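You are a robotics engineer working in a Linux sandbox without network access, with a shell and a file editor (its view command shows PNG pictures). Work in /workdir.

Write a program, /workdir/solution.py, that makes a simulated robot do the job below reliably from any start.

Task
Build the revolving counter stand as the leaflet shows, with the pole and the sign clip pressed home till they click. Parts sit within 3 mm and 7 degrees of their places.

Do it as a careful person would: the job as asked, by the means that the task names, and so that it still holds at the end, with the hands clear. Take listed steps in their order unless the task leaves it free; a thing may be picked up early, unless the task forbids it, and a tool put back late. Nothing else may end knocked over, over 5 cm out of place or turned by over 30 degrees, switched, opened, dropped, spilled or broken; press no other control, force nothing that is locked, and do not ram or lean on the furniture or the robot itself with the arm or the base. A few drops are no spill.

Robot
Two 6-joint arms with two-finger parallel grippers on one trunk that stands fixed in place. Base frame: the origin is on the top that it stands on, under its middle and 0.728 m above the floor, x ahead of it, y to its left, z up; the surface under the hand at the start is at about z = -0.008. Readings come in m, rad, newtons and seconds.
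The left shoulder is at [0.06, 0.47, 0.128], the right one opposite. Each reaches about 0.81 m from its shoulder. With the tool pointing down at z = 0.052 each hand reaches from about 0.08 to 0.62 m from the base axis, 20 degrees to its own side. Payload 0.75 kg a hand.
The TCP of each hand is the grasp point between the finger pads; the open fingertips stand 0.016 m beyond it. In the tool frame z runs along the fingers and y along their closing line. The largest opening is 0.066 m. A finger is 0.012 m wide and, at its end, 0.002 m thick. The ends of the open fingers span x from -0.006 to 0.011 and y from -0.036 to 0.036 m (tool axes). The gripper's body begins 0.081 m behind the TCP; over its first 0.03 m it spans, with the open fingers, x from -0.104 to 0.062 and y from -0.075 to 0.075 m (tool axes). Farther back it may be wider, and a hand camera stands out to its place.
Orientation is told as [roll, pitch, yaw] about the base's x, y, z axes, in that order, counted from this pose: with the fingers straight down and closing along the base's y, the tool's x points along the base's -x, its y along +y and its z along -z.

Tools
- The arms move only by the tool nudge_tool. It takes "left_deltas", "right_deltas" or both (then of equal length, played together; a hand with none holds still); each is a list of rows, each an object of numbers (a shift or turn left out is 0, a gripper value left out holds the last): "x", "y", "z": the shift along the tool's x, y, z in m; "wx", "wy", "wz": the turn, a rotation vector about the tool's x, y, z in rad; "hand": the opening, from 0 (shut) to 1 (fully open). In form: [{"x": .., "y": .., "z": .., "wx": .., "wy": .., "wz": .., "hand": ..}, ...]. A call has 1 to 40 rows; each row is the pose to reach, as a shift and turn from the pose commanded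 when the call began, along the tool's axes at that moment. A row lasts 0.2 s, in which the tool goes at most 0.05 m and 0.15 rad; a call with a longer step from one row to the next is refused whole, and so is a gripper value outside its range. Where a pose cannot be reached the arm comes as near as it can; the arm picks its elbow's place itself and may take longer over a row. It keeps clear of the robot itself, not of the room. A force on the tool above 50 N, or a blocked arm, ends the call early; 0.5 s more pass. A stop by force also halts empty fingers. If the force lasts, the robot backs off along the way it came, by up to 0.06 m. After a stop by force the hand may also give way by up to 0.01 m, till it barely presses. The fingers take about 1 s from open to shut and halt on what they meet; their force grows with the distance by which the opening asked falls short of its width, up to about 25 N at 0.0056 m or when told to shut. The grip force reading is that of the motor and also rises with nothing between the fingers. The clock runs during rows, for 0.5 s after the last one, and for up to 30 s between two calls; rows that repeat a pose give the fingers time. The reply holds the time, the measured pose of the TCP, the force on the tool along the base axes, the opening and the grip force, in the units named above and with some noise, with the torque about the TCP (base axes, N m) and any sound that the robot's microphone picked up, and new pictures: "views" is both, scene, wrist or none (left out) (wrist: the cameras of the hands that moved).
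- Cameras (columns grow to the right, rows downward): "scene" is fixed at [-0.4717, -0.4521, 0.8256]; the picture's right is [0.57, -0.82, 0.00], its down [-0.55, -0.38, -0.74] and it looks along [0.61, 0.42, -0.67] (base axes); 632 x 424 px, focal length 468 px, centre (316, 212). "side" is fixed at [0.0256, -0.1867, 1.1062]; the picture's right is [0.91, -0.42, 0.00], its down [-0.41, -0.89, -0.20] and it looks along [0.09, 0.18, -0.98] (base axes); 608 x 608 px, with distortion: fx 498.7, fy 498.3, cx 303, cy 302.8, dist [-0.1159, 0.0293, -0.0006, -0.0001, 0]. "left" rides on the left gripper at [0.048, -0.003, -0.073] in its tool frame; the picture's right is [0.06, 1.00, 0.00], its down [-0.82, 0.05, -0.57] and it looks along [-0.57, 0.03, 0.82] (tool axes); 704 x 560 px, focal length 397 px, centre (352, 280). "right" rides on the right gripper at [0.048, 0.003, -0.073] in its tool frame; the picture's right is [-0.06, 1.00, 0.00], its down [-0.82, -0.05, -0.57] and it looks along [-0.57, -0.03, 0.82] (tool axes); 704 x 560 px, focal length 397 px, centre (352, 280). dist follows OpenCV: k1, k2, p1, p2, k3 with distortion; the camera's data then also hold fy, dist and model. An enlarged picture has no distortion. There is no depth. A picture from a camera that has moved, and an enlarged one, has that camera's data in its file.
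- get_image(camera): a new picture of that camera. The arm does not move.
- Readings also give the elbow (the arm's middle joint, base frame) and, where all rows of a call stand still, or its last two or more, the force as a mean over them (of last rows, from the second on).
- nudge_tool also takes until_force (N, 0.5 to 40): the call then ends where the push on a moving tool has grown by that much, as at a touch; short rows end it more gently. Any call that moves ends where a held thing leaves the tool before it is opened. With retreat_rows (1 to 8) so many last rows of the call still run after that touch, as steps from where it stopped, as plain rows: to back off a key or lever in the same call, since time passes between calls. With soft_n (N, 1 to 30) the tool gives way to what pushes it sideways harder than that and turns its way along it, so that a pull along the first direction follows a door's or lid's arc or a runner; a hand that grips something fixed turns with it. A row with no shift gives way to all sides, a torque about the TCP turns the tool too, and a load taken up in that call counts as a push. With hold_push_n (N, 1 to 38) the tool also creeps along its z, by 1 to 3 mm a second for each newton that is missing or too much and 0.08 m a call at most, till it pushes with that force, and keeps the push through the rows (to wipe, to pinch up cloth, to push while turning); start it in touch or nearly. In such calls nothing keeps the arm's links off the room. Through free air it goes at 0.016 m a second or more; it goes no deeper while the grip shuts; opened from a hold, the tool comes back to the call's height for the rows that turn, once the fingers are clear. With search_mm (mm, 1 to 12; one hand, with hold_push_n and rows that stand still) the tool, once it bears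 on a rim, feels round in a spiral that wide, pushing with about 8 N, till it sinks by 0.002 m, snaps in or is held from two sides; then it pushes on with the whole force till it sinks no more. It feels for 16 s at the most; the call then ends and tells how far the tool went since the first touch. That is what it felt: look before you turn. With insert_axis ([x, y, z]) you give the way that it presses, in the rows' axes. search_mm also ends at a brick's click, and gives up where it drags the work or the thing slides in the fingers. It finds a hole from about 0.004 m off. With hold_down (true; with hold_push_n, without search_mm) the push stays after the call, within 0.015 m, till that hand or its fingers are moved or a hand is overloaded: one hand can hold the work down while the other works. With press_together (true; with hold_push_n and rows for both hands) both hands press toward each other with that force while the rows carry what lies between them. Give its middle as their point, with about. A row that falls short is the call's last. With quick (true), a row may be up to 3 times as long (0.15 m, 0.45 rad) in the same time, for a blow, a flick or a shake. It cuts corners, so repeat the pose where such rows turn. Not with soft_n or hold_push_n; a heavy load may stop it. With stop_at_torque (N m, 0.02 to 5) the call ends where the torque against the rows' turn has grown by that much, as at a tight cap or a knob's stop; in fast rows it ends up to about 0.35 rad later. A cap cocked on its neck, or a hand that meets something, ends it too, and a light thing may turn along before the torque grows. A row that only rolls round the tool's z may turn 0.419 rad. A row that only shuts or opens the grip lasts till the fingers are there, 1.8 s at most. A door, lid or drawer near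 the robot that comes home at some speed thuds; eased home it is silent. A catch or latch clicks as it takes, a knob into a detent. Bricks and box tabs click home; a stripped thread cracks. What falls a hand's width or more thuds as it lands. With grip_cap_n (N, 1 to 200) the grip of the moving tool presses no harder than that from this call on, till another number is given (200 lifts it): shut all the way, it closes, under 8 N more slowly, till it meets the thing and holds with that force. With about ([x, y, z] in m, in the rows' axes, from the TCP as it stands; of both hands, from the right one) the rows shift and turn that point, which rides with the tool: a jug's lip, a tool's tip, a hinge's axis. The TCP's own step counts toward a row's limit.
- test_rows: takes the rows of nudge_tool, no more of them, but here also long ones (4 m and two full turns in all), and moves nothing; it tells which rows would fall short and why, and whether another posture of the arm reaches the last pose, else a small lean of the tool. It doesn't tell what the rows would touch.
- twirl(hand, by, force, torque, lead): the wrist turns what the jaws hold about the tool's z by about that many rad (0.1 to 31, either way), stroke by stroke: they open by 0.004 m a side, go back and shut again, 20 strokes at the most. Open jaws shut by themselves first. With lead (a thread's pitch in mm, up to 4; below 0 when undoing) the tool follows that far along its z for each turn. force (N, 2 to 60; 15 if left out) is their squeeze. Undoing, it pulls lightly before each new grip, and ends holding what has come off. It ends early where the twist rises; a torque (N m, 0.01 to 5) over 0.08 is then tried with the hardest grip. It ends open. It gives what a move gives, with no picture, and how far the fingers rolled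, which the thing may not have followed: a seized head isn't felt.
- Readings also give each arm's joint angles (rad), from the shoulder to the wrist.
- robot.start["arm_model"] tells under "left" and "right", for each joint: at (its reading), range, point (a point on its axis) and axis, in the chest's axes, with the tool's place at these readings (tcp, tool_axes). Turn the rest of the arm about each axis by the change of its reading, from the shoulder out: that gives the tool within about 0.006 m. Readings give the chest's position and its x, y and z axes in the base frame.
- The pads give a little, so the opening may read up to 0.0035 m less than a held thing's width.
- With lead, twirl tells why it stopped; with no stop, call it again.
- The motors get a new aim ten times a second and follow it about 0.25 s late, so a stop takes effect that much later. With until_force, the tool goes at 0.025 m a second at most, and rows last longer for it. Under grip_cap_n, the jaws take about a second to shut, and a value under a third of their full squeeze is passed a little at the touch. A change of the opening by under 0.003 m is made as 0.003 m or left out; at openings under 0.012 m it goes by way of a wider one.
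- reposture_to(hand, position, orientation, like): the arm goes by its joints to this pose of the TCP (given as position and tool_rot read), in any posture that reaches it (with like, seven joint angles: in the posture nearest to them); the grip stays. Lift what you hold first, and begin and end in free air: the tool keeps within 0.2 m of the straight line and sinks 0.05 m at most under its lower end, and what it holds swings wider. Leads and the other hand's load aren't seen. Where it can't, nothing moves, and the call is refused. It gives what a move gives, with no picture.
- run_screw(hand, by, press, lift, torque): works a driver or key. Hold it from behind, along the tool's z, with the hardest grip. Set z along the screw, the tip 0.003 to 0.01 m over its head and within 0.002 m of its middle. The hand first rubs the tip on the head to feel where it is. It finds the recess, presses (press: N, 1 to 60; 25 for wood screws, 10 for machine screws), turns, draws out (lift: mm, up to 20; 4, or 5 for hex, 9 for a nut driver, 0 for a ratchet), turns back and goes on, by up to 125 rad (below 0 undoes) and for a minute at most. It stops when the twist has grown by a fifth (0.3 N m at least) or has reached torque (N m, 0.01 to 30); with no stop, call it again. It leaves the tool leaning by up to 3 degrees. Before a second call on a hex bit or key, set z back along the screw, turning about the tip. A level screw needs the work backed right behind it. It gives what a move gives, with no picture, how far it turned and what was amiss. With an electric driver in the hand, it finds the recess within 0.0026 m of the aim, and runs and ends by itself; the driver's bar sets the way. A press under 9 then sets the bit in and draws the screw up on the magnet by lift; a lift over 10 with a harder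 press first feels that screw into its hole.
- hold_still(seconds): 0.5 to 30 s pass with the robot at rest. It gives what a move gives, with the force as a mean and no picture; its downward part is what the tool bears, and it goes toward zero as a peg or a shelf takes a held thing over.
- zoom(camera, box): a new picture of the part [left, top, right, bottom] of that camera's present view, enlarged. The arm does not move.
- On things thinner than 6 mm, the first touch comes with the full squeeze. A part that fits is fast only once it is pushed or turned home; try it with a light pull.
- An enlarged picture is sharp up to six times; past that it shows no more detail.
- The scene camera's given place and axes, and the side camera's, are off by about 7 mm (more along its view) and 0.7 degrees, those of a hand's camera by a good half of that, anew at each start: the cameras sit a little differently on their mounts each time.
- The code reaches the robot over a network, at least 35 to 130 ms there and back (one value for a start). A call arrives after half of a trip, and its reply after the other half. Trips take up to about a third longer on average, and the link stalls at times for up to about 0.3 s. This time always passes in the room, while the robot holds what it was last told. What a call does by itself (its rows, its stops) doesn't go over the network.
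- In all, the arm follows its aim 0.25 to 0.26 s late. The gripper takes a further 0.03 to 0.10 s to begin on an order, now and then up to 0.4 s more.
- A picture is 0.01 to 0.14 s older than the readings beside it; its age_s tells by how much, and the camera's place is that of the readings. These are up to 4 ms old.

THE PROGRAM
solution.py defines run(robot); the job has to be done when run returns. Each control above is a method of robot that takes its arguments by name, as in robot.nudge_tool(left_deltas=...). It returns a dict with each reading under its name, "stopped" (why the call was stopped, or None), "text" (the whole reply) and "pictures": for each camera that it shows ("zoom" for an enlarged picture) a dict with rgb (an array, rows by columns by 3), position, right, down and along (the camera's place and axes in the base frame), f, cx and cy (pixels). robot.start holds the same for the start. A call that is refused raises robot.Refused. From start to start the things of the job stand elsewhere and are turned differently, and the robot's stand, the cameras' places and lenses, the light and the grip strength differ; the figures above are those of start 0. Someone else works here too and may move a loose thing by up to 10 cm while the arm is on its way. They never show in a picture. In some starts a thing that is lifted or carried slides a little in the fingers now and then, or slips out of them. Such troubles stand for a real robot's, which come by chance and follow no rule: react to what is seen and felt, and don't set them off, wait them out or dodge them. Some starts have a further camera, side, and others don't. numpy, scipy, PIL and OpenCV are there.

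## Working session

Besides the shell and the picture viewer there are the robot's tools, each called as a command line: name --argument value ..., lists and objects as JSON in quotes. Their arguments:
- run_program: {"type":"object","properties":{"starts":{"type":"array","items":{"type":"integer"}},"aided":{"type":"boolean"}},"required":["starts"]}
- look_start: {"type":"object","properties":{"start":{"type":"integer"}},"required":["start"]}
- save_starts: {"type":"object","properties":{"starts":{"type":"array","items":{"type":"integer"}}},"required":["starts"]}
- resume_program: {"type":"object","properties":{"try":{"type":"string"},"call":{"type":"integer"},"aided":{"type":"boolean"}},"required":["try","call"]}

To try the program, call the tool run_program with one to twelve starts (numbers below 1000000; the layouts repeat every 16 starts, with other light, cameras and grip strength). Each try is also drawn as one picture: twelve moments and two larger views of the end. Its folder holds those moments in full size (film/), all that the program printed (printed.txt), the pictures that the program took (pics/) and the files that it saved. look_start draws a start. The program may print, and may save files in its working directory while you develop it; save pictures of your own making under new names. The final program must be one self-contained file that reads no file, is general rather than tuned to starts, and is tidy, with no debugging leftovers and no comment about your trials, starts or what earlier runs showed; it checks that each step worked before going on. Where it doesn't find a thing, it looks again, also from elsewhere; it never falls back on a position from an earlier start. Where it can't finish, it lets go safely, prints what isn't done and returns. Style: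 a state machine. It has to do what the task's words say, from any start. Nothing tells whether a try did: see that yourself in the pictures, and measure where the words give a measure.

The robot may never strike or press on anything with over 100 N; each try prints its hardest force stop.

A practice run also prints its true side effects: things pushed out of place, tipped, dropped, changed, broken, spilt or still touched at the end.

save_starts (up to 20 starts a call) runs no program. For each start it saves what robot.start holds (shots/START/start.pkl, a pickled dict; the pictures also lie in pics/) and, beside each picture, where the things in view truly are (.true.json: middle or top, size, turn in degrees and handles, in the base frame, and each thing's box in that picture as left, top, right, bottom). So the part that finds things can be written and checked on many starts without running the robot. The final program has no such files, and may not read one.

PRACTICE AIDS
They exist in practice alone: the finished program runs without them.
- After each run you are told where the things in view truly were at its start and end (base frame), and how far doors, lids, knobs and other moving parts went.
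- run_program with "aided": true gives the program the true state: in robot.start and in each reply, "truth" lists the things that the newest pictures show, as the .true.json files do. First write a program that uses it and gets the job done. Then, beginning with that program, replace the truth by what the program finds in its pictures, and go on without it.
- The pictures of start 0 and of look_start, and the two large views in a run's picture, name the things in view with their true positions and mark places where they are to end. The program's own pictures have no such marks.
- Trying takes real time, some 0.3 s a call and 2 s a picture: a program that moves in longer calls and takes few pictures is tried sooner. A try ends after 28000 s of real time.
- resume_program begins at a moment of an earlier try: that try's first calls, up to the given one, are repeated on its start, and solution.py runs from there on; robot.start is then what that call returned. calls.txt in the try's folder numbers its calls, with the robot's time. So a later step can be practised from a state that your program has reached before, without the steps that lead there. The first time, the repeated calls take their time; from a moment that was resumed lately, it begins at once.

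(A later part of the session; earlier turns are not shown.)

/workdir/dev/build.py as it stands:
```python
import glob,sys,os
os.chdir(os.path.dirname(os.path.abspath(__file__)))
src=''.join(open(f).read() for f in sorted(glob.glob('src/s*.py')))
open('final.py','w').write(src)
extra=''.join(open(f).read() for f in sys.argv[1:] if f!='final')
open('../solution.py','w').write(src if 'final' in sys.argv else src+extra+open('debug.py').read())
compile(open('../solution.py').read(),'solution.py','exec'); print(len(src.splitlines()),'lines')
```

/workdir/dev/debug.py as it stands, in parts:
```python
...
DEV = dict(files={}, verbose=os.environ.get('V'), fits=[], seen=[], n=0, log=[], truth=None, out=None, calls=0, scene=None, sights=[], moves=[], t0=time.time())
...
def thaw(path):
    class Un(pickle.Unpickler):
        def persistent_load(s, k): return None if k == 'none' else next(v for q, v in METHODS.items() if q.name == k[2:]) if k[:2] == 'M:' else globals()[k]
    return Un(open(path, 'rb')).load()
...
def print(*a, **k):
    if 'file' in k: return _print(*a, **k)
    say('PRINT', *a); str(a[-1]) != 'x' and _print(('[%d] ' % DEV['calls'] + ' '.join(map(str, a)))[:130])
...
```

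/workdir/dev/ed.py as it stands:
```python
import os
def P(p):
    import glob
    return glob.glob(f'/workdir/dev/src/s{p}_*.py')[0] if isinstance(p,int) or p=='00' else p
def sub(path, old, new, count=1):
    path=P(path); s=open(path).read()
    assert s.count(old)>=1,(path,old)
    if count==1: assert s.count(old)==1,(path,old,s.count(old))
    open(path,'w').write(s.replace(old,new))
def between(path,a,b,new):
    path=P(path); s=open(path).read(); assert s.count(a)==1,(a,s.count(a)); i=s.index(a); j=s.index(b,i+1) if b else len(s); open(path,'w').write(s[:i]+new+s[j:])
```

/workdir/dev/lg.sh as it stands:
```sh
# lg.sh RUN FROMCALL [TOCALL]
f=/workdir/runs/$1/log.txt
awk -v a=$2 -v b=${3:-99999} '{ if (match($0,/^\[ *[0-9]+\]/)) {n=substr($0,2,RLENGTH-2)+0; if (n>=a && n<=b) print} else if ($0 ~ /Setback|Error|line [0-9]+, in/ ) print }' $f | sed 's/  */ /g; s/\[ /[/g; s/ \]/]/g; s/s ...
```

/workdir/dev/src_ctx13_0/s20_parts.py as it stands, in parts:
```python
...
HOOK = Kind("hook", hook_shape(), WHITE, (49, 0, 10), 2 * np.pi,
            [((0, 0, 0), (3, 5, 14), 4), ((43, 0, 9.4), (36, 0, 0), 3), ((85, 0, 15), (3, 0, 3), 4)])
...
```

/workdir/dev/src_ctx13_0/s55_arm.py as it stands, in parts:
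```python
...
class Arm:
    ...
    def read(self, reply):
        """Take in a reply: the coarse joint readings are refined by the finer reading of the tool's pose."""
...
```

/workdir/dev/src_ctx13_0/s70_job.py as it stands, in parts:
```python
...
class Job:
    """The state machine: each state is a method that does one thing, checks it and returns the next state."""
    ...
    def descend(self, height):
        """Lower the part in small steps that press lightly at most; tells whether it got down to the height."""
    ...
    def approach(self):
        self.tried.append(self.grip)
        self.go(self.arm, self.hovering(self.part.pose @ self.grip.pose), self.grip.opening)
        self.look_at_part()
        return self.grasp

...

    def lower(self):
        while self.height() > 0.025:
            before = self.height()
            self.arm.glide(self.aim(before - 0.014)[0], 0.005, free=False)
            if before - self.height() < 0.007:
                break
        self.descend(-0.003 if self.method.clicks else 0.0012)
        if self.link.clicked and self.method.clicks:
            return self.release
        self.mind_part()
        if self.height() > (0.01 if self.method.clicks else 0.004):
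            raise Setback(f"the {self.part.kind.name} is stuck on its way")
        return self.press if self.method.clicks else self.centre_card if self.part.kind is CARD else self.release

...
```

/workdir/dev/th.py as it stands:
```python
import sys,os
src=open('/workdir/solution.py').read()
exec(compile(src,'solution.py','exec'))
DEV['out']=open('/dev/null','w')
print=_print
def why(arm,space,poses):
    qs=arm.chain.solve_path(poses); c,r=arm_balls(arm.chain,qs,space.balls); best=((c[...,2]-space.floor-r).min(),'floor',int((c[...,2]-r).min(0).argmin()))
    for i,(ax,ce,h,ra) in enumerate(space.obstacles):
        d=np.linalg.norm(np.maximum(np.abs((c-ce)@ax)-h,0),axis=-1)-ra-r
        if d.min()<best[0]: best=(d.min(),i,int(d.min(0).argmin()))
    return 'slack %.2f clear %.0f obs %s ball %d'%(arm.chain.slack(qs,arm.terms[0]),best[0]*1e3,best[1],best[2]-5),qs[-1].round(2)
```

run_program --starts '[171,179,183,184,185,186,187,188,189,190,191,198]' --aided true

```text
start 171: the program ran to its end; ended at 520 s after 358 calls; force stops 0; side effects: none; picture: runs/053_start171/film.png
truly, at the start (base frame, m): cast stand foot middle [0.184, 0.045, 0.027], turned -99.0 degrees; bearing ring middle [-0.017, 0.09, 0.006], turned -111.0 degrees; hook hub middle [0.139, 0.273, 0.014], turned -46.0 degrees; display hook middle [0.086, -0.151, 0.027], turned 4.0 degrees; display hook middle [0.09, -0.202, 0.027], turned 4.0 degrees; display hook middle [0.093, -0.253, 0.027], turned 4.0 degrees; display hook middle [0.096, -0.304, 0.027], turned 4.0 degrees; sign card middle [0.247, -0.258, 0.041], turned -86.0 degrees; stand pole middle [0.226, 0.252, 0.139], turned -86.0 degrees; sign clip middle [0.193, -0.114, 0.02], turned -107.0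 degrees; leaflet middle [0.479, -0.118, 0.125], turned -72.0 degrees
truly, at the end (base frame, m): cast stand foot middle [0.184, 0.045, 0.027], turned -99.0 degrees; bearing ring middle [0.184, 0.046, 0.207], turned 100.0 degrees; hook hub middle [0.184, 0.045, 0.228], turned 162.0 degrees; display hook middle [0.12, 0.066, 0.241], turned 162.0 degrees; display hook middle [0.205, 0.109, 0.241], turned 72.0 degrees; display hook middle [0.248, 0.024, 0.241], turned -18.0 degrees; display hook middle [0.165, -0.02, 0.242], turned -106.0 degrees; sign card middle [0.183, 0.045, 0.329], turned -109.0 degrees; stand pole middle [0.184, 0.045, 0.153], turned -103.0 degrees; sign clip middle [0.184, 0.045, 0.289], turned -109.0 degrees; leaflet middle [0.479, -0.118, 0.125], turned -72.0 degrees
[358] The stand is built.

start 179: the program ran to its end; ended at 478 s after 364 calls; force stops 0; side effects: none; picture: runs/053_start179/film.png
truly, at the start (base frame, m): cast stand foot middle [0.132, 0.137, 0.015], turned -94.0 degrees; bearing ring middle [0.036, 0.291, -0.004], turned -119.0 degrees; hook hub middle [0.161, 0.297, 0.003], turned -42.0 degrees; display hook middle [0.076, -0.095, 0.016], turned -1.0 degrees; display hook middle [0.076, -0.143, 0.016], turned -1.0 degrees; display hook middle [0.075, -0.191, 0.016], turned -1.0 degrees; display hook middle [0.075, -0.239, 0.016], turned -1.0 degrees; sign card middle [0.232, -0.209, 0.028], turned -91.0 degrees; stand pole middle [0.248, 0.301, 0.121], turned -91.0 degrees; sign clip middle [0.169, -0.058, 0.009], turned -108.0 degrees; leaflet middle [0.426, -0.243, 0.123], turned -108.0 degrees; carton of carded spares middle [0.53, 0.589, 0.056], turned -95.0 degrees
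truly, at the end (base frame, m): cast stand foot middle [0.132, 0.137, 0.015], turned -94.0 degrees; bearing ring middle [0.132, 0.137, 0.185], turned 137.0 degrees; hook hub middle [0.131, 0.136, 0.204], turned 78.0 degrees; display hook middle [0.069, 0.149, 0.216], turned 168.0 degrees; display hook middle [0.145, 0.198, 0.216], turned 78.0 degrees; display hook middle [0.193, 0.123, 0.216], turned -12.0 degrees; display hook middle [0.118, 0.074, 0.216], turned -102.0 degrees; sign card middle [0.132, 0.137, 0.299], turned -102.0 degrees; stand pole middle [0.132, 0.137, 0.134], turned -118.0 degrees; sign clip middle [0.132, 0.137, 0.262], turned -102.0 degrees; leaflet middle [0.426, -0.243, 0.123], turned -108.0 degrees
[295] Setback: the right arm was short of its aim
[364] The stand is built.

start 183: the program ran to its end; ended at 479 s after 363 calls; force stops 0; side effects: none; picture: runs/053_start183/film.png
truly, at the start (base frame, m): cast stand foot middle [0.185, 0.078, 0.016], turned -101.0 degrees; bearing ring middle [-0.024, 0.156, -0.003], turned -61.0 degrees; hook hub middle [0.116, 0.281, 0.004], turned -68.0 degrees; display hook middle [0.061, -0.156, 0.016], turned -4.0 degrees; display hook middle [0.058, -0.202, 0.016], turned -4.0 degrees; display hook middle [0.055, -0.247, 0.016], turned -4.0 degrees; display hook middle [0.052, -0.293, 0.016], turned -4.0 degrees; sign card middle [0.212, -0.275, 0.028], turned -94.0 degrees; stand pole middle [0.257, 0.233, 0.116], turned -94.0 degrees; sign clip middle [0.334, -0.038, 0.009], turned -104.0 degrees; leaflet middle [0.409, -0.305, 0.118], turned -76.0 degrees; carton of carded spares middle [0.556, 0.504, 0.058], turned -98.0 degrees
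truly, at the end (base frame, m): cast stand foot middle [0.185, 0.078, 0.016], turned -101.0 degrees; bearing ring middle [0.185, 0.079, 0.176], turned -173.0 degrees; hook hub middle [0.185, 0.078, 0.194], turned 71.0 degrees; display hook middle [0.128, 0.098, 0.206], turned 161.0 degrees; display hook middle [0.204, 0.135, 0.206], turned 71.0 degrees; display hook middle [0.242, 0.059, 0.206], turned -19.0 degrees; display hook middle [0.166, 0.021, 0.206], turned -109.0 degrees; sign card middle [0.187, 0.077, 0.285], turned -109.0 degrees; stand pole middle [0.185, 0.078, 0.128], turned -120.0 degrees; sign clip middle [0.185, 0.078, 0.249], turned -109.0 degrees; leaflet middle [0.409, -0.305, 0.118], turned -76.0 degrees
[363] The stand is built.

start 184: the program ran to its end; ended at 465 s after 371 calls; force stops 0; side effects: none; picture: runs/053_start184/film.png
truly, at the start (base frame, m): cast stand foot middle [0.181, 0.032, 0.025], turned -77.0 degrees; bearing ring middle [0.091, 0.199, 0.005], turned -94.0 degrees; hook hub middle [-0.007, 0.277, 0.012], turned -28.0 degrees; display hook middle [0.116, -0.152, 0.025], turned 6.0 degrees; display hook middle [0.121, -0.202, 0.025], turned 6.0 degrees; display hook middle [0.126, -0.252, 0.025], turned 6.0 degrees; display hook middle [0.131, -0.302, 0.025], turned 6.0 degrees; sign card middle [0.281, -0.251, 0.038], turned -84.0 degrees; stand pole middle [0.24, 0.258, 0.135], turned -84.0 degrees; sign clip middle [0.224, -0.152, 0.018], turned -97.0 degrees; leaflet middle [0.471, -0.282, 0.136], turned -79.0 degrees
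truly, at the end (base frame, m): cast stand foot middle [0.181, 0.032, 0.025], turned -77.0 degrees; bearing ring middle [0.181, 0.031, 0.202], turned -42.0 degrees; hook hub middle [0.181, 0.032, 0.222], turned -106.0 degrees; display hook middle [0.117, 0.051, 0.236], turned 164.0 degrees; display hook middle [0.2, 0.095, 0.236], turned 74.0 degrees; display hook middle [0.244, 0.013, 0.236], turned -16.0 degrees; display hook middle [0.162, -0.032, 0.236], turned -106.0 degrees; sign card middle [0.18, 0.032, 0.322], turned -106.0 degrees; stand pole middle [0.181, 0.032, 0.149], turned -103.0 degrees; sign clip middle [0.181, 0.032, 0.283], turned -106.0 degrees; leaflet middle [0.471, -0.282, 0.136], turned -79.0 degrees
[101] Setback: the hub is not where it was
[371] The stand is built.

start 185: the program ran to its end; ended at 507 s after 388 calls; force stops 0; side effects: none; picture: runs/053_start185/film.png
truly, at the start (base frame, m): cast stand foot middle [0.199, 0.068, 0.026], turned -80.0 degrees; bearing ring middle [0.052, 0.27, 0.005], turned -63.0 degrees; hook hub middle [0.213, 0.401, 0.013], turned -69.0 degrees; display hook middle [0.11, -0.123, 0.026], turned 3.0 degrees; display hook middle [0.113, -0.174, 0.026], turned 3.0 degrees; display hook middle [0.116, -0.225, 0.026], turned 3.0 degrees; display hook middle [0.119, -0.277, 0.026], turned 3.0 degrees; sign card middle [0.27, -0.231, 0.04], turned -87.0 degrees; stand pole middle [0.252, 0.279, 0.138], turned -87.0 degrees; sign clip middle [0.263, -0.095, 0.019], turned -83.0 degrees; leaflet middle [0.479, -0.074, 0.134], turned -74.0 degrees; carton of carded spares middle [0.515, 0.585, 0.046], turned -91.0 degrees
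truly, at the end (base frame, m): cast stand foot middle [0.199, 0.068, 0.026], turned -80.0 degrees; bearing ring middle [0.2, 0.067, 0.206], turned -51.0 degrees; hook hub middle [0.199, 0.067, 0.227], turned -18.0 degrees; display hook middle [0.135, 0.089, 0.24], turned 162.0 degrees; display hook middle [0.221, 0.131, 0.24], turned 72.0 degrees; display hook middle [0.263, 0.046, 0.24], turned -18.0 degrees; display hook middle [0.178, 0.003, 0.24], turned -108.0 degrees; sign card middle [0.201, 0.068, 0.328], turned -108.0 degrees; stand pole middle [0.199, 0.068, 0.152], turned -120.0 degrees; sign clip middle [0.199, 0.068, 0.288], turned -108.0 degrees
[388] The stand is built.

start 186: the program ran to its end; ended at 463 s after 349 calls; force stops 0; side effects: none; picture: runs/053_start186/film.png
truly, at the start (base frame, m): cast stand foot middle [0.165, -0.008, 0.02], turned -98.0 degrees; bearing ring middle [0.181, 0.207, 0.002], turned -72.0 degrees; hook hub middle [0.193, 0.329, 0.008], turned -93.0 degrees; display hook middle [0.08, -0.175, 0.02], turned -2.0 degrees; display hook middle [0.078, -0.22, 0.02], turned -2.0 degrees; display hook middle [0.076, -0.265, 0.02], turned -2.0 degrees; display hook middle [0.075, -0.311, 0.02], turned -2.0 degrees; sign card middle [0.234, -0.289, 0.032], turned -92.0 degrees; stand pole middle [0.265, 0.22, 0.119], turned -92.0 degrees; sign clip middle [0.222, -0.157, 0.014], turned -95.0 degrees; leaflet middle [0.465, -0.31, 0.137], turned -107.0 degrees
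truly, at the end (base frame, m): cast stand foot middle [0.165, -0.008, 0.02], turned -98.0 degrees; bearing ring middle [0.165, -0.008, 0.179], turned 139.0 degrees; hook hub middle [0.165, -0.008, 0.197], turned -19.0 degrees; display hook middle [0.108, 0.011, 0.209], turned 161.0 degrees; display hook middle [0.184, 0.048, 0.209], turned 71.0 degrees; display hook middle [0.221, -0.027, 0.209], turned -19.0 degrees; display hook middle [0.146, -0.064, 0.209], turned -109.0 degrees; sign card middle [0.166, -0.009, 0.287], turned -108.0 degrees; stand pole middle [0.165, -0.008, 0.131], turned -121.0 degrees; sign clip middle [0.165, -0.008, 0.251], turned -108.0 degrees; leaflet middle [0.465, -0.31, 0.137], turned -107.0 degrees
[349] The stand is built.

start 187: the program ran to its end; ended at 496 s after 358 calls; force stops 0; side effects: none; picture: runs/053_start187/film.png
truly, at the start (base frame, m): cast stand foot middle [0.184, 0.045, 0.027], turned -99.0 degrees; bearing ring middle [-0.017, 0.09, 0.006], turned -111.0 degrees; hook hub middle [0.139, 0.273, 0.014], turned -46.0 degrees; display hook middle [0.086, -0.15, 0.027], turned 4.0 degrees; display hook middle [0.09, -0.202, 0.027], turned 4.0 degrees; display hook middle [0.093, -0.253, 0.027], turned 4.0 degrees; display hook middle [0.096, -0.304, 0.027], turned 4.0 degrees; sign card middle [0.247, -0.258, 0.041], turned -86.0 degrees; stand pole middle [0.226, 0.252, 0.139], turned -86.0 degrees; sign clip middle [0.193, -0.114, 0.02], turned -107.0 degrees; leaflet middle [0.479, -0.118, 0.125], turned -72.0 degrees
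truly, at the end (base frame, m): cast stand foot middle [0.184, 0.045, 0.027], turned -99.0 degrees; bearing ring middle [0.184, 0.045, 0.207], turned 103.0 degrees; hook hub middle [0.184, 0.045, 0.228], turned 161.0 degrees; display hook middle [0.12, 0.067, 0.241], turned 161.0 degrees; display hook middle [0.206, 0.109, 0.241], turned 71.0 degrees; display hook middle [0.248, 0.024, 0.241], turned -19.0 degrees; display hook middle [0.162, -0.018, 0.243], turned -109.0 degrees; sign card middle [0.186, 0.046, 0.329], turned -109.0 degrees; stand pole middle [0.184, 0.045, 0.153], turned -107.0 degrees; sign clip middle [0.184, 0.045, 0.289], turned -109.0 degrees; leaflet middle [0.479, -0.118, 0.125], turned -72.0 degrees
[358] The stand is built.

start 188: the program ran to its end; ended at 487 s after 346 calls; force stops 0; side effects: none; picture: runs/053_start188/film.png
truly, at the start (base frame, m): cast stand foot middle [0.19, 0.072, 0.023], turned -85.0 degrees; bearing ring middle [-0.014, 0.174, 0.004], turned -95.0 degrees; hook hub middle [0.152, 0.247, 0.011], turned -105.0 degrees; display hook middle [0.06, -0.14, 0.023], turned -6.0 degrees; display hook middle [0.056, -0.187, 0.023], turned -6.0 degrees; display hook middle [0.051, -0.234, 0.023], turned -6.0 degrees; display hook middle [0.046, -0.28, 0.023], turned -6.0 degrees; sign card middle [0.209, -0.266, 0.035], turned -96.0 degrees; stand pole middle [0.268, 0.241, 0.126], turned -96.0 degrees; sign clip middle [0.186, -0.143, 0.016], turned -86.0 degrees; leaflet middle [0.462, -0.238, 0.121], turned -105.0 degrees
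truly, at the end (base frame, m): cast stand foot middle [0.19, 0.072, 0.023], turned -85.0 degrees; bearing ring middle [0.19, 0.072, 0.188], turned -140.0 degrees; hook hub middle [0.19, 0.072, 0.207], turned 162.0 degrees; display hook middle [0.131, 0.09, 0.219], turned 162.0 degrees; display hook middle [0.208, 0.131, 0.219], turned 72.0 degrees; display hook middle [0.249, 0.053, 0.219], turned -18.0 degrees; display hook middle [0.171, 0.013, 0.219], turned -107.0 degrees; sign card middle [0.189, 0.073, 0.3], turned -108.0 degrees; stand pole middle [0.19, 0.072, 0.138], turned -118.0 degrees; sign clip middle [0.19, 0.072, 0.263], turned -108.0 degrees; leaflet middle [0.462, -0.238, 0.121], turned -105.0 degrees
[346] The stand is built.

start 189: the program ran to its end; ended at 472 s after 364 calls; force stops 0; side effects: none; picture: runs/053_start189/film.png
truly, at the start (base frame, m): cast stand foot middle [0.191, 0.046, 0.022], turned -85.0 degrees; bearing ring middle [0.215, 0.267, 0.004], turned -109.0 degrees; hook hub middle [0.039, 0.311, 0.01], turned -95.0 degrees; display hook middle [0.077, -0.172, 0.022], turned -6.0 degrees; display hook middle [0.072, -0.216, 0.022], turned -6.0 degrees; display hook middle [0.068, -0.26, 0.022], turned -6.0 degrees; display hook middle [0.063, -0.305, 0.022], turned -6.0 degrees; sign card middle [0.228, -0.294, 0.034], turned -96.0 degrees; stand pole middle [0.287, 0.212, 0.119], turned -96.0 degrees; sign clip middle [0.221, -0.104, 0.016], turned -81.0 degrees; leaflet middle [0.443, -0.221, 0.131], turned -98.0 degrees
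truly, at the end (base frame, m): cast stand foot middle [0.191, 0.046, 0.022], turned -85.0 degrees; bearing ring middle [0.191, 0.046, 0.178], turned 164.0 degrees; hook hub middle [0.191, 0.046, 0.195], turned 74.0 degrees; display hook middle [0.135, 0.063, 0.207], turned 164.0 degrees; display hook middle [0.207, 0.102, 0.207], turned 74.0 degrees; display hook middle [0.247, 0.03, 0.207], turned -16.0 degrees; display hook middle [0.175, -0.01, 0.207], turned -106.0 degrees; sign card middle [0.192, 0.046, 0.283], turned 75.0 degrees; stand pole middle [0.191, 0.046, 0.131], turned -120.0 degrees; sign clip middle [0.191, 0.046, 0.249], turned -105.0 degrees; leaflet middle [0.443, -0.221, 0.131], turned -98.0 degrees
[364] The stand is built.

start 190: the program ran to its end; ended at 503 s after 379 calls; force stops 0; side effects: none; picture: runs/053_start190/film.png
truly, at the start (base frame, m): cast stand foot middle [0.158, 0.094, 0.016], turned -96.0 degrees; bearing ring middle [0.161, 0.233, -0.003], turned -77.0 degrees; hook hub middle [0.019, 0.337, 0.004], turned -83.0 degrees; display hook middle [0.06, -0.149, 0.016], turned -3.0 degrees; display hook middle [0.057, -0.196, 0.016], turned -3.0 degrees; display hook middle [0.055, -0.243, 0.016], turned -3.0 degrees; display hook middle [0.052, -0.291, 0.016], turned -3.0 degrees; sign card middle [0.21, -0.268, 0.028], turned -93.0 degrees; stand pole middle [0.249, 0.241, 0.119], turned -93.0 degrees; sign clip middle [0.187, -0.126, 0.009], turned -61.0 degrees; leaflet middle [0.434, -0.28, 0.131], turned -77.0 degrees; carton of carded spares middle [0.545, 0.515, 0.06], turned -97.0 degrees
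truly, at the end (base frame, m): cast stand foot middle [0.158, 0.094, 0.016], turned -96.0 degrees; bearing ring middle [0.159, 0.094, 0.183], turned 139.0 degrees; hook hub middle [0.158, 0.094, 0.201], turned -11.0 degrees; display hook middle [0.097, 0.105, 0.214], turned 169.0 degrees; display hook middle [0.17, 0.155, 0.214], turned 79.0 degrees; display hook middle [0.22, 0.082, 0.214], turned -11.0 degrees; display hook middle [0.147, 0.033, 0.215], turned -101.0 degrees; sign card middle [0.159, 0.094, 0.295], turned -99.0 degrees; stand pole middle [0.158, 0.094, 0.132], turned -120.0 degrees; sign clip middle [0.158, 0.094, 0.258], turned -98.0 degrees; leaflet middle [0.434, -0.28, 0.131], turned -77.0 degrees
[259] Setback: the right arm was short of its aim
[267] Setback: the right arm was short of its aim
[304] Setback: no clear way was found
[379] The stand is built.

start 191: the program ran to its end; ended at 502 s after 376 calls; force stops 0; side effects: none; picture: runs/053_start191/film.png
truly, at the start (base frame, m): cast stand foot middle [0.17, 0.07, 0.021], turned -76.0 degrees; bearing ring middle [0.003, 0.133, 0.001], turned -78.0 degrees; hook hub middle [0.107, 0.218, 0.009], turned -83.0 degrees; display hook middle [0.08, -0.157, 0.022], turned 4.0 degrees; display hook middle [0.084, -0.206, 0.022], turned 4.0 degrees; display hook middle [0.087, -0.256, 0.022], turned 4.0 degrees; display hook middle [0.091, -0.306, 0.022], turned 4.0 degrees; sign card middle [0.243, -0.26, 0.035], turned -86.0 degrees; stand pole middle [0.217, 0.249, 0.131], turned -86.0 degrees; sign clip middle [0.205, -0.094, 0.014], turned -119.0 degrees; leaflet middle [0.396, -0.258, 0.121], turned -89.0 degrees
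truly, at the end (base frame, m): cast stand foot middle [0.17, 0.07, 0.021], turned -76.0 degrees; bearing ring middle [0.169, 0.07, 0.197], turned -135.0 degrees; hook hub middle [0.169, 0.07, 0.217], turned 165.0 degrees; display hook middle [0.106, 0.087, 0.23], turned 165.0 degrees; display hook middle [0.186, 0.134, 0.23], turned 75.0 degrees; display hook middle [0.233, 0.053, 0.23], turned -15.0 degrees; display hook middle [0.153, 0.006, 0.23], turned -105.0 degrees; sign card middle [0.169, 0.07, 0.316], turned -105.0 degrees; stand pole middle [0.17, 0.07, 0.144], turned -106.0 degrees; sign clip middle [0.17, 0.07, 0.277], turned -104.0 degrees; leaflet middle [0.396, -0.258, 0.121], turned -89.0 degrees
[376] The stand is built.

start 198: the program ran to its end; ended at 498 s after 361 calls; force stops 0; side effects: none; picture: runs/053_start198/film.png
truly, at the start (base frame, m): cast stand foot middle [0.162, 0.101, 0.025], turned -84.0 degrees; bearing ring middle [0.013, 0.176, 0.005], turned -63.0 degrees; hook hub middle [0.199, 0.38, 0.013], turned -41.0 degrees; display hook middle [0.088, -0.142, 0.026], turned 4.0 degrees; display hook middle [0.092, -0.192, 0.026], turned 4.0 degrees; display hook middle [0.096, -0.243, 0.026], turned 4.0 degrees; display hook middle [0.099, -0.293, 0.026], turned 4.0 degrees; sign card middle [0.25, -0.246, 0.039], turned -86.0 degrees; stand pole middle [0.224, 0.264, 0.136], turned -86.0 degrees; sign clip middle [0.187, -0.076, 0.018], turned -83.0 degrees; carton of carded spares middle [0.481, 0.574, 0.105], turned -1.0 degrees; leaflet middle [0.44, -0.165, 0.132], turned -92.0 degrees
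truly, at the end (base frame, m): cast stand foot middle [0.162, 0.101, 0.025], turned -84.0 degrees; bearing ring middle [0.162, 0.101, 0.203], turned 3.0 degrees; hook hub middle [0.162, 0.101, 0.223], turned -102.0 degrees; display hook middle [0.098, 0.116, 0.236], turned 168.0 degrees; display hook middle [0.177, 0.166, 0.236], turned 78.0 degrees; display hook middle [0.227, 0.087, 0.236], turned -12.0 degrees; display hook middle [0.148, 0.036, 0.236], turned -102.0 degrees; sign card middle [0.161, 0.101, 0.323], turned -103.0 degrees; stand pole middle [0.162, 0.101, 0.149], turned -102.0 degrees; sign clip middle [0.162, 0.101, 0.284], turned -103.0 degrees; leaflet middle [0.44, -0.165, 0.132], turned -92.0 degrees
[291] Setback: the right arm was short of its aim
[361] The stand is built.
```

```bash
cd /workdir/dev && cat hk.py | head -30; bash lg.sh 053_start179 283 303 | grep -v " v[0-9]"; bash lg.sh 053_start198 281 298 | grep -v " v[0-9]"; bash lg.sh 053_start190 302 316 | grep -v " v[0-9]"; grep -h SHORT /workdir/runs/053_start{179,198}/log.txt
```

```text
import pickle,sys,glob,numpy as np
def rel(tr):
    hub=[e for e in tr if e['name']=='hook hub']
    if not hub or hub[0]['centre'][2]<0.15: return None
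    h=hub[0]; out=[]
    for e in tr:
        if e['name']=='display hook' and abs(e['centre'][2]-h['centre'][2]-0.013)<0.006:
            d=np.subtract(e['centre'],h['centre']); r=np.hypot(*d[:2])
            if r>0.08: continue
            a=(np.degrees(np.arctan2(d[1],d[0]))-h['yaw']); k=int(round(a/90))%4; a=(a+45)%90-45
            out.append((k,round(float(np.radians(a)*r*1e3),1),round(d[2]*1e3),int((e['yaw']-h['yaw']+45)%90-45),e.get('tilt')))
    return h['yaw'],sorted(out)
if sys.argv[1]=='t':
    s,log,_=pickle.load(open('../runs/%s/rec.pkl'%sys.argv[2],'rb')); last=None
    for i,(n,kw,r) in enumerate(log):
        if r.get('truth'):
            x=rel(r['truth'])
            if x and x[1] and [o[3:] for o in x[1]]!=last: print(i+1,round(r['time']),x); last=[o[3:] for o in x[1]]
else:
    for f in sorted(glob.glob('../runs/%s*/rec.pkl'%sys.argv[1])):
        try: s,log,_=pickle.load(open(f,'rb'))
        except Exception: continue
        st={}
        for n,kw,r in log:
            x=rel(r.get('truth') or [])
            if x:
                for o in x[1]: st[o[0]]=o[1:]
        print(f.split('/')[2],list(st.values()))
[283] nudge to [0.2 0.4 -2.3] [1. 0.2 0.1] h 7.0 F [2. 12. 7.]
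[284] nudge to [0.1 0.1 -2.3] [1. 0.3 -0.2] h 5.3 F [0. 12. 6.]
[285] nudge to [0.3 0.1 -3.2] [1. 0.2 -0.2] h 4.5 F [1. 12. 6.]
[286] nudge 2.5 to [0.1 0.4 0.7] [1.2 0.3 -0.4] h -0.1 F [-0. 1. 8.]
[287] TRIAL hook 1 of 2 [0.77 0.79] max 0.79
[287] == release hook
[289] fingers 31.8 -> 32.0
[290] glide miss [0.5 0.2 -2.3] [-0.3 0. -0.1] F [0.5 2.3 -7.6]
[290] == check hook
[292] == choose_hand sign clip
[293] == approach sign clip
[294] SHORT ["right hand out of reach, approached as far as the arm can: row 11 (row 11: the arm can't take that pose from this posture; short by 0.01
[295] PRINT Setback: the right arm was short of its aim
[295] == recover sign clip
[295] == choose_hand sign clip
[295] == approach sign clip
[297] == grasp sign clip
[298] glide miss [-0.6 0.8 1.8] [-0.1 -0. 0.3] F [-2.8 -8.3 8.]
[300] glide miss [-1.3 0.2 1.2] [-0.1 0. 0.1] F [-4. -9.7 5.9]
[301] settle 1 from [-1.3 0.2 1.2] to [-0.1 -0.8 0.5] [-0.1 -0.2 -0.5]
[302] fingers 0.0 -> 9.9
[302] == lift sign clip
[303] glide miss [-1.8 -0.6 -1.] [-0.2 0. 0.4] F [0.9 -1.1 -12.7]
[281] nudge to [-0.4 -1.3 -1.1] [0.6 -0.3 -0.1] h 2.0 F [3. 21. 8.]
[282] nudge to [-0.5 -1.1 -0.2] [0.5 -0.5 0.1] h -0.1 F [3. 16. 12.]
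[283] TRIAL hook 1 of 3 [0.63 0.72 0.71] max 0.72
[283] == release hook
[285] fingers 32.7 -> 32.8
[286] glide miss [-0.1 0.2 -3.1] [-0.2 -0.1 0.] F [0.5 0.3 -7.4]
[286] == check hook
[288] == choose_hand sign clip
[289] == approach sign clip
[290] SHORT ["right hand out of reach, approached as far as the arm can: row 12 (row 12: the arm can't take that pose from this posture; short by 0.01
[291] PRINT Setback: the right arm was short of its aim
[291] == recover sign clip
[291] == choose_hand sign clip
[291] == approach sign clip
[293] TRIAL sign clip 1 of 3 [0.76 0.74 0.75] max 0.76
[293] == grasp sign clip
[294] glide miss [-0.5 -0.2 0.3] [0. 0.1 -0.] F [-4.1 -8.9 3.8]
[296] glide miss [-1.4 -1.1 -0.6] [0.1 0. -0.2] F [-3.3 -9.9 3.8]
[297] settle 1 from [-1.4 -1.1 -0.6] to [-0.5 -0.7 0.2] [0.4 -0.2 -0.2]
[298] fingers 0.0 -> 10.6
[298] == lift sign clip
[303] == choose_hand sign clip
[304] == approach sign clip
[304] PRINT Setback: no clear way was found
[304] == recover sign clip
[304] == choose_hand sign clip
[304] == approach sign clip
[306] == grasp sign clip
[307] glide miss [0.7 2. -0.3] [0.4 -0. 0.] F [1.9 -0.5 6.3]
[309] glide miss [-0.3 1.9 0.5] [0.2 -0.1 0.1] F [-4.9 -8.4 5.]
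[310] settle 1 from [-0.3 1.9 0.5] to [-1.2 -0.5 0.7] [-0.1 0.4 0.4]
[311] fingers 0.0 -> 10.1
[311] == lift sign clip
[312] glide miss [0.5 1.8 -1.1] [0.3 -0.2 0.] F [-0.1 1. -8.8]
[313] == carry sign clip
[294] SHORT ["right hand out of reach, approached as far as the arm can: row 11 (row 11: the arm can't take that pose from this posture; short by 0.012 m and 0.07 rad)"]
[290] SHORT ["right hand out of reach, approached as far as the arm can: row 12 (row 12: the arm can't take that pose from this posture; short by 0.012 m and 0.07 rad)"]
```

```bash
cd /workdir/dev && cat > hk2.py <<'E'
"""history of the last hook after it is let go"""
import pickle,sys,glob,re,numpy as np
for d in sorted(sum((glob.glob(f'/workdir/runs/{a}*') for a in sys.argv[1:]),[])):
    start,log,_=pickle.load(open(d+'/rec.pkl','rb')); L=open(d+'/log.txt').read()
    ev=[(int(a),b) for a,b in re.findall(r'\[ *(\d+)\] == (.*)',L)]
    a=[n for n,s in ev if s=='lower hook'][-1]; last=None; hub=None
    for i,(n,k,r) in enumerate(log):
        T=r.get('truth') or []
        for e in T:
            if e['name']=='hook hub': hub=e
        if i<a: continue
        for e in T:
            if e['name']=='display hook' and abs(e['yaw']+105)<30:
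                v=(np.array(e['centre'])-hub['centre'])*1e3; cur=(round(np.hypot(*v[:2])),round(v[2]),e.get('tilt',0),e['yaw'])
                if last is None or np.abs(np.subtract(cur,last))[1:].max()>=1: print(d[-3:],i+1,[s for n_,s in ev if n_<=i][-1],cur,e.get('foot_top_z')); last=cur
E
python3 hk2.py 053_start187 053_start171 053_start190
```

```text
171 283 lower hook (68, 19, 0, -106.0) [0.227, 0.268]
171 284 lower hook (67, 15, 0, -106.0) [0.223, 0.264]
171 313 enter sign clip (67, 14, 1, -106.0) [0.221, 0.264]
187 285 lower hook (68, 20, 1, -109.0) [0.226, 0.269]
187 286 lower hook (67, 15, 0, -109.0) [0.222, 0.264]
187 317 lower sign clip (67, 15, 1, -109.0) [0.222, 0.264]
187 319 lower sign clip (67, 15, 0, -109.0) [0.222, 0.264]
187 320 lower sign clip (67, 15, 1, -109.0) [0.222, 0.264]
190 297 lower hook (61, 15, 1, -101.0) [0.197, 0.236]
190 300 release hook (62, 14, 0, -101.0) [0.196, 0.235]
```

```bash
cd /workdir/dev && bash lg.sh 053_start187 280 294 | grep -v "hub 0"; bash lg.sh 053_start171 282 292 | grep -v "hub 0"; cat end.py | head -40
```

```text
[281] settle 4 from [0.6 0.9 -5.2] to [0.1 0.1 1.1] [0.2 -0.2 -0.3]
[282] nudge to [0. 0.8 -0.1] [0.5 -0.1 -0.3] h 16.8 F [3. 11. 7.]
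[283] nudge to [0.2 0.5 0.4] [0.5 -0.2 -0.3] h 12.4 F [2. 12. 8.]
[284] nudge to [-0.2 0. 0.5] [0.6 -0.2 -0.3] h 8.0 F [2. 12. 8.]
[284] == lower hook
[285] nudge to [0.3 0.4 0.2] [0.8 -0.4 0.] h 3.8 F [3. 12. 7.]
[286] nudge to [0. -0.7 0.2] [0.6 -0.3 -0.1] h -0.4 F [3. 14. 9.]
[287] v094 r hook 0.80 n 65 sur 0.8 moved [0.6 0. -0.5] [0. 0.7 -0.] off [1.4 5.4 2.8]
[287] TRIAL hook 1 of 2 [0.77 0.8] max 0.80
[287] == release hook
[289] fingers 33.1 -> 33.1
[290] glide miss [1.4 -0.5 -0.6] [-0.2 0. -0.1] F [1.1 0.5 -9.2]
[290] == check hook
[292] v095 l hook 0.84 n 92 sur 0.6 moved [-0.2 0.1 -0.1] [-0.4 0.4 0.1] off [1.9 4.8 1.6]
[292] v096 r hook 0.86 n 60 sur 1.0 moved [0. 0. -0.1] [0.2 -0.5 -0.1] off [1.7 4.8 1.5]
[292] == choose_hand sign clip
[293] == approach sign clip
[282] nudge to [0.5 -0.6 1.3] [0.4 0.2 -0.5] h 7.6 F [3. 12. 8.]
[282] == lower hook
[283] nudge to [0.4 0.2 -0.5] [0.6 -0.3 -0.4] h 4.2 F [1. 10. 6.]
[284] nudge to [0.2 -0.4 -0.] [0.4 -0.3 -0.7] h 0.2 F [2. 11. 7.]
[285] v093 r hook 0.75 n 71 sur 1.2 moved [0.9 0. -0.6] [0.1 1.7 -0.1] off [1.2 7.3 3.6]
[285] TRIAL hook 1 of 3 [0.64 0.75 0.74] max 0.75
[285] == release hook
[287] fingers 33.0 -> 33.1
[288] glide miss [-0.2 0.6 1.] [0.3 -0.2 0.1] F [0.1 0.8 -7.6]
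[288] == check hook
[290] v094 l hook 0.78 n 90 sur 2.3 moved [-0.3 0.3 -0.] [-1.8 0.1 -1.4] off [1.1 7.6 1.5]
[290] v095 r hook 0.75 n 67 sur 0.9 moved [-0.1 -0. -0.1] [-1.2 -0.3 -2.1] off [1.1 7.6 1.4]
[290] == choose_hand sign clip
[291] == approach sign clip
"""end.py RUN..: last truth: card against clip, and the program's own estimate"""
exec(open('th.py').read())
import glob
for d in sorted(sum((glob.glob(f'/workdir/runs/{a}*') for a in sys.argv[1:]),[])):
    start,log,_=pickle.load(open(d+'/rec.pkl','rb')); T={}
    for n,k,r in log:
        for e in r.get('truth') or []: T[e['name']]=e
    try: job=thaw(sorted(glob.glob(d+'/job*.pkl'))[-1])
    except Exception as e: print(d,e); continue
    if len(job.fitted)<9: continue
    card=job.fitted[-1]; o=np.subtract(T['sign card']['centre'],T['sign clip']['centre']) if T else np.zeros(3); ax=card.parent.pose[:3,:3]
    print(d[-11:],'true',mm(o@ax)[:2],'est',mm(apply(card.local,EZ*0.033))[:2],'foot',mm(card.local[:2,3]))
print(T['sign card'])
```

```bash
cd /workdir/dev && cat cross.py; grep -c "can't take that pose" /workdir/runs/0[45]*/log.txt /workdir/runs/03[89]*/log.txt | grep -v ":0"; cat > e_tmp.py <<'E'
exec(open('th.py').read())
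for d,a in (('053_start179',293),('053_start198',289)):
    d='/workdir/runs/'+d
    start,log,_=pickle.load(open(d+'/rec.pkl','rb'))
    job=thaw(d+'/job%03d.pkl'%a); arm=job.arm; DEV['scene']=job.scene
    def send(c,o=None):
        print(np.array([arm.command]+list(c)).round(3)); raise EOFError
    arm.send=send
    try: Job.approach.__closure__[0].cell_contents(job)
    except EOFError: pass
    arm.read(log[a][2]); print(len(log[a][1]['right_deltas']),arm.motors.round(3),arm.chain.high,arm.chain.low)
E
python3 e_tmp.py
```

```text
import pickle, sys, glob, numpy as np
np.set_printoptions(precision=3, suppress=True, linewidth=200)
sys.path.insert(0, '..')
import solution as S
n=0
for d in sorted(sum((glob.glob(f'/workdir/runs/{a}*') for a in sys.argv[1:]),[])):
    try: start, log, _ = pickle.load(open(d+'/rec.pkl','rb'))
    except Exception: continue
    n+=1
    out=[]
    for side in ('left','right'):
        ch = S.Chain(start, side); q=np.array(start[side+'_joint angles'])[ch.slots]*ch.signs
        for i,(name,kw,r) in enumerate(log):
            if side+'_joint angles' not in r: continue
            q2=np.array(r[side+'_joint angles'])[ch.slots]*ch.signs
            if side+'_deltas' in kw and (q[4]*q2[4]<0 or 'out of reach' in r['text'] or abs(q2[4])<0.12):
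                P=ch.pose(q); near=q; b=[]
                for row in kw[side+'_deltas']:
                    near=ch.solve(P@S.frame(S.rot([row['wx'],row['wy'],row['wz']]),[row['x'],row['y'],row['z']]),near); b.append(near[4])
                k=np.argmin(np.abs(b))
                out.append('%s@%d %s%s'%(side[0],i+1,np.array(b[max(k-1,0):k+2]),' SHORT' if 'out of reach' in r['text'] else ''))
            q=q2
    if out: print(d[-12:],'; '.join(out))
print(n)
/workdir/runs/042_start164/log.txt:1
/workdir/runs/053_start179/log.txt:1
/workdir/runs/053_start198/log.txt:1
/workdir/runs/038_start131/log.txt:1
[[ 1.487  0.249  1.107 -0.073  1.08   0.072]
 [ 1.463  0.226  1.18  -0.054  1.026  0.05 ]
 [ 1.426  0.186  1.282 -0.026  0.934  0.021]
 [ 1.372  0.127  1.436  0.017  0.797 -0.022]
 [ 1.318  0.069  1.586  0.058  0.663 -0.064]
 [ 1.279  0.021  1.725  0.095  0.536 -0.1  ]
 [ 1.298  0.008  1.852  0.119  0.402 -0.121]
 [ 1.31  -0.004  1.978  0.143  0.268 -0.141]
 [ 1.322 -0.017  2.102  0.167  0.137 -0.161]
 [ 1.334 -0.029  2.225  0.19   0.06  -0.181]
 [ 1.34  -0.035  2.285  0.202  0.06  -0.191]
 [ 1.34  -0.035  2.285  0.202 -0.06  -0.191]
 [ 1.345 -0.04   2.345  0.213 -0.12  -0.201]
 [ 1.357 -0.052  2.462  0.236 -0.244 -0.22 ]
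 [ 1.364 -0.059  2.538  0.25  -0.325 -0.232]
 [ 1.368 -0.062  2.576  0.258 -0.365 -0.238]]
15 [ 1.331 -0.003  2.283  0.298  0.012 -0.291] [3.0543 1.2217 3.1067 3.0543 2.1991 3.0543] [-3.0543 -1.8151  0.0349 -3.0543 -1.8326 -3.0543]
[[ 1.429  0.268  0.986 -0.066  1.302  0.129]
 [ 1.411  0.257  1.023 -0.087  1.255  0.142]
 [ 1.388  0.235  1.077 -0.13   1.174  0.164]
 [ 1.351  0.199  1.163 -0.197  1.047  0.198]
 [ 1.312  0.16   1.255 -0.27   0.91   0.235]
 [ 1.271  0.118  1.362 -0.35   0.76   0.28 ]
 [ 1.239  0.08   1.515 -0.432  0.607  0.355]
 [ 1.207  0.042  1.669 -0.513  0.454  0.43 ]
 [ 1.175  0.004  1.822 -0.595  0.302  0.505]
 [ 1.145 -0.031  1.964 -0.67   0.161  0.574]
 [ 1.118 -0.062  2.091 -0.738  0.06   0.637]
 [ 1.106 -0.076  2.149 -0.768  0.06   0.665]
 [ 1.106 -0.076  2.149 -0.768 -0.06   0.665]
 [ 1.094 -0.09   2.206 -0.799 -0.08   0.693]
 [ 1.073 -0.116  2.311 -0.854 -0.185  0.744]
 [ 1.052 -0.139  2.408 -0.906 -0.281  0.792]
 [ 1.02  -0.098  2.454 -1.016 -0.376  0.827]
 [ 0.979 -0.064  2.467 -1.168 -0.471  0.855]
 [ 0.941 -0.031  2.48  -1.312 -0.562  0.881]
 [ 0.916 -0.011  2.488 -1.404 -0.62   0.898]
 [ 0.904 -0.001  2.492 -1.449 -0.648  0.907]]
20 [ 1.113 -0.045  2.149 -0.916  0.01   0.815] [3.0543 1.2217 3.1067 3.0543 2.1991 3.0543] [-3.0543 -1.8151  0.0349 -3.0543 -1.8326 -3.0543]
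```

```bash
cd /workdir/dev && python3 - <<'E'
from ed import *
sub(70,"        self.descend(-0.003 if self.method.clicks else 0.0012)\n","        self.descend(-0.003 if self.method.clicks or self.part.kind is HOOK else 0.0012)\n")
sub(70,"""    def lower(self):
""","""    def lower(self):
        \"\"\"Take the part down to its seat; what would not drop the last bit by its own weight, till it bears.\"\"\"
""")
E
python3 build.py; cd ../runs; for d in 02[5-9]* 03[489]* 04[019]* 053*; do f=$d/printed.txt; [ -f $f ] && grep -H "left the fingers\|not seen in the hand\|Not fitted" $f | sed 's/\/printed.txt:/ /' ; done | cut -c1-130; ls -d 02[5-9]* 03[489]* 04[019]* 053* | wc -l
```

```text
2245 lines
027_start81 [77] Setback: the bearing ring has left the fingers
027_start81 [128] Setback: the hub has left the fingers
027_start81 [328] Setback: the sign clip has left the fingers
027_start83 [118] Setback: the hub is not seen in the hand
027_start83 [169] Setback: the hook has left the fingers
027_start84 [315] Setback: the sign clip has left the fingers
027_start85 [75] Setback: the bearing ring has left the fingers
027_start85 [130] Setback: the hub has left the fingers
027_start86 [81] Not fitted: pole, bearing ring, hub, hook, hook, hook, hook, sign clip, sign card
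028_start83 [156] Setback: the hook has left the fingers
028_start88 [78] Setback: the bearing ring is not seen in the hand
028_start88 [125] Setback: the hub is not seen in the hand
028_start88 [323] Setback: the sign clip is not seen in the hand
028_start88 [846] Not fitted: sign clip, sign card
028_start90 [161] Setback: the hook is not seen in the hand
028_start90 [1265] Not fitted: hook, sign clip, sign card
028_start91 [159] Setback: the hook is not seen in the hand
028_start91 [324] Setback: the sign clip is not seen in the hand
028_start91 [377] Setback: the sign card is not seen in the hand
028_start91 [380] Setback: the sign card is not seen in the hand
028_start91 [383] Setback: the sign card is not seen in the hand
029_start111 Not fitted: bearing ring, hub, hook, hook, hook, hook, sign clip, sign card
034_start114 [1298] Not fitted: hook, hook, hook, hook, sign clip, sign card
132
```

```bash
cd /workdir/dev && cat sl.py; python3 sl.py 034 038 039 040 049 053 2>&1 | cut -c1-200 | tail -50; cat ../runs/029_start111/printed.txt | head; cat ../runs/034_start114/printed.txt | head -8
```

```text
"""sl.py RUN: big in-hand moves, entry attempts per part, pushes"""
import sys,glob,re,numpy as np
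for d in sorted(sum((glob.glob(f'/workdir/runs/{a}*') for a in sys.argv[1:]),[])):
    st=None; out=[]; n=0; push=0
    for l in open(d+'/log.txt'):
        m=re.match(r'\[ *(\d+)\] == (\w+) (.*)',l)
        if m:
            if st=='enter' and n>1: out.append('%s x%d@%s'%(part,n,m[1]))
            if st=='press': out.append('P%d'%push)
            st,part,n=m[2],(m[3].split() or [''])[-1],0; continue
        if 'settle' in l: n+=1
        m=re.search(r'nudge (\d+) to',l)
        if m: push=int(m[1])
        m=re.match(r'\[ *(\d+)\].* [lr] (.*?) +share.*moved \[(.*?)\] \[(.*?)\]',l)
        if m and st in('lift','carry','enter','lower') and m[2].split()[-1]==part:
            t,r=np.array(m[3].split(),float),np.array(m[4].split(),float)
            if (np.linalg.norm(t)>5 and part!='pole') or abs(t[2])>5 or np.linalg.norm(r)>5: out.append('SLIDE %s %s@%s %s %d'%(part,st,m[1],t.round().astype(int),np.linalg.norm(r)))
    print(d.split('/')[-1],'; '.join(out))
038_start134 P8; SLIDE card carry@336 [-19   0  -9] 13; SLIDE card carry@336 [-13  -7  -8] 1; SLIDE card enter@351 [23  0 10] 12; SLIDE card enter@351 [11  2 11] 1; card x2@357
038_start135 P20
039_start131 P20; SLIDE card carry@333 [ -9   0 -13] 3; SLIDE card carry@333 [-12  -6  -7] 0; SLIDE card enter@336 [27  0 11] 18
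039_start136 P20; SLIDE clip carry@299 [3 0 5] 0
039_start137 P8
039_start138 SLIDE pole lift@34 [ 4 -1 26] 0; SLIDE pole lift@36 [ 3 -2 25] 0; P14
039_start139 P14; SLIDE card carry@344 [3 0 5] 0; SLIDE card carry@344 [-1 -5  3] 0
039_start140 P14; SLIDE hub lift@108 [25  0 10] 49; P20
039_start141 P20
039_start142 P20; P14
039_start143 
039_start144 P14
039_start145 SLIDE pole lift@34 [ 0 -1 31] 0; SLIDE pole carry@41 [ 2  1 -5] 0
039_start147 SLIDE pole lift@34 [ 1  0 41] 0; P20
040_start146 P26; SLIDE ring carry@84 [-2  5  2] 0; P20
040_start148 P20; P20
040_start149 SLIDE pole lift@34 [ 1  0 15] 0; SLIDE hook carry@266 [0 0 4] 6; P14
040_start150 P14; P20
040_start151 P20
040_start152 P20; P20
040_start153 P14; SLIDE ring carry@86 [-2  5  1] 0; P14
040_start154 P8; P14; SLIDE card carry@334 [ 6 -5 12] 8
040_start155 P20; card x2@371
040_start156 P26; P14
040_start157 P20
040_start158 SLIDE pole lift@34 [ 0 -2 35] 0; SLIDE hub lift@120 [6 1 4] 15
049_start171 SLIDE ring carry@76 [-2  5  1] 1; P14
049_start172 
049_start173 
049_start174 P8; P20
049_start175 P20; SLIDE card carry@336 [ 1 -4  4] 4
049_start176 P20; SLIDE card carry@325 [-1 -5  2] 0
049_start177 P8; P20
049_start178 P20; SLIDE hub carry@112 [3 0 2] 6
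049_start179 P14; SLIDE hook lift@493 [12  2  9] 4; P32
049_start180 P20; card x2@358
049_start181 
049_start182 P20
053_start171 SLIDE ring carry@80 [-2  5  1] 0; P8
053_start179 P14; P26
053_start183 P20
053_start184 SLIDE ring carry@73 [-3  4  0] 1; P14
053_start185 P8; SLIDE hub carry@113 [3 0 2] 6
053_start186 P20
053_start187 P26
053_start188 P8
053_start189 SLIDE pole lift@34 [-2  1 15] 0; P20; P20; SLIDE card carry@338 [ 2 -4  6] 7
053_start190 SLIDE hub lift@107 [12  0  6] 29; P20
053_start191 P26; P20
053_start198 P20
Setback: the bearing ring is not where it was
The bearing ring is not to be found.
Not fitted: bearing ring, hub, hook, hook, hook, hook, sign clip, sign card
[115] Setback: the left arm was stopped in row 7 (left hand): the held thing left the tool; the commanded pose is now the measured
[259] Setback: the hook does not go in
[366] Setback: the hook does not go in
[480] Setback: the hook does not go in
[586] Setback: the hook does not go in
[693] Setback: the hook does not go in
[831] Setback: the hook does not go in
[938] Setback: the hook does not go in
```

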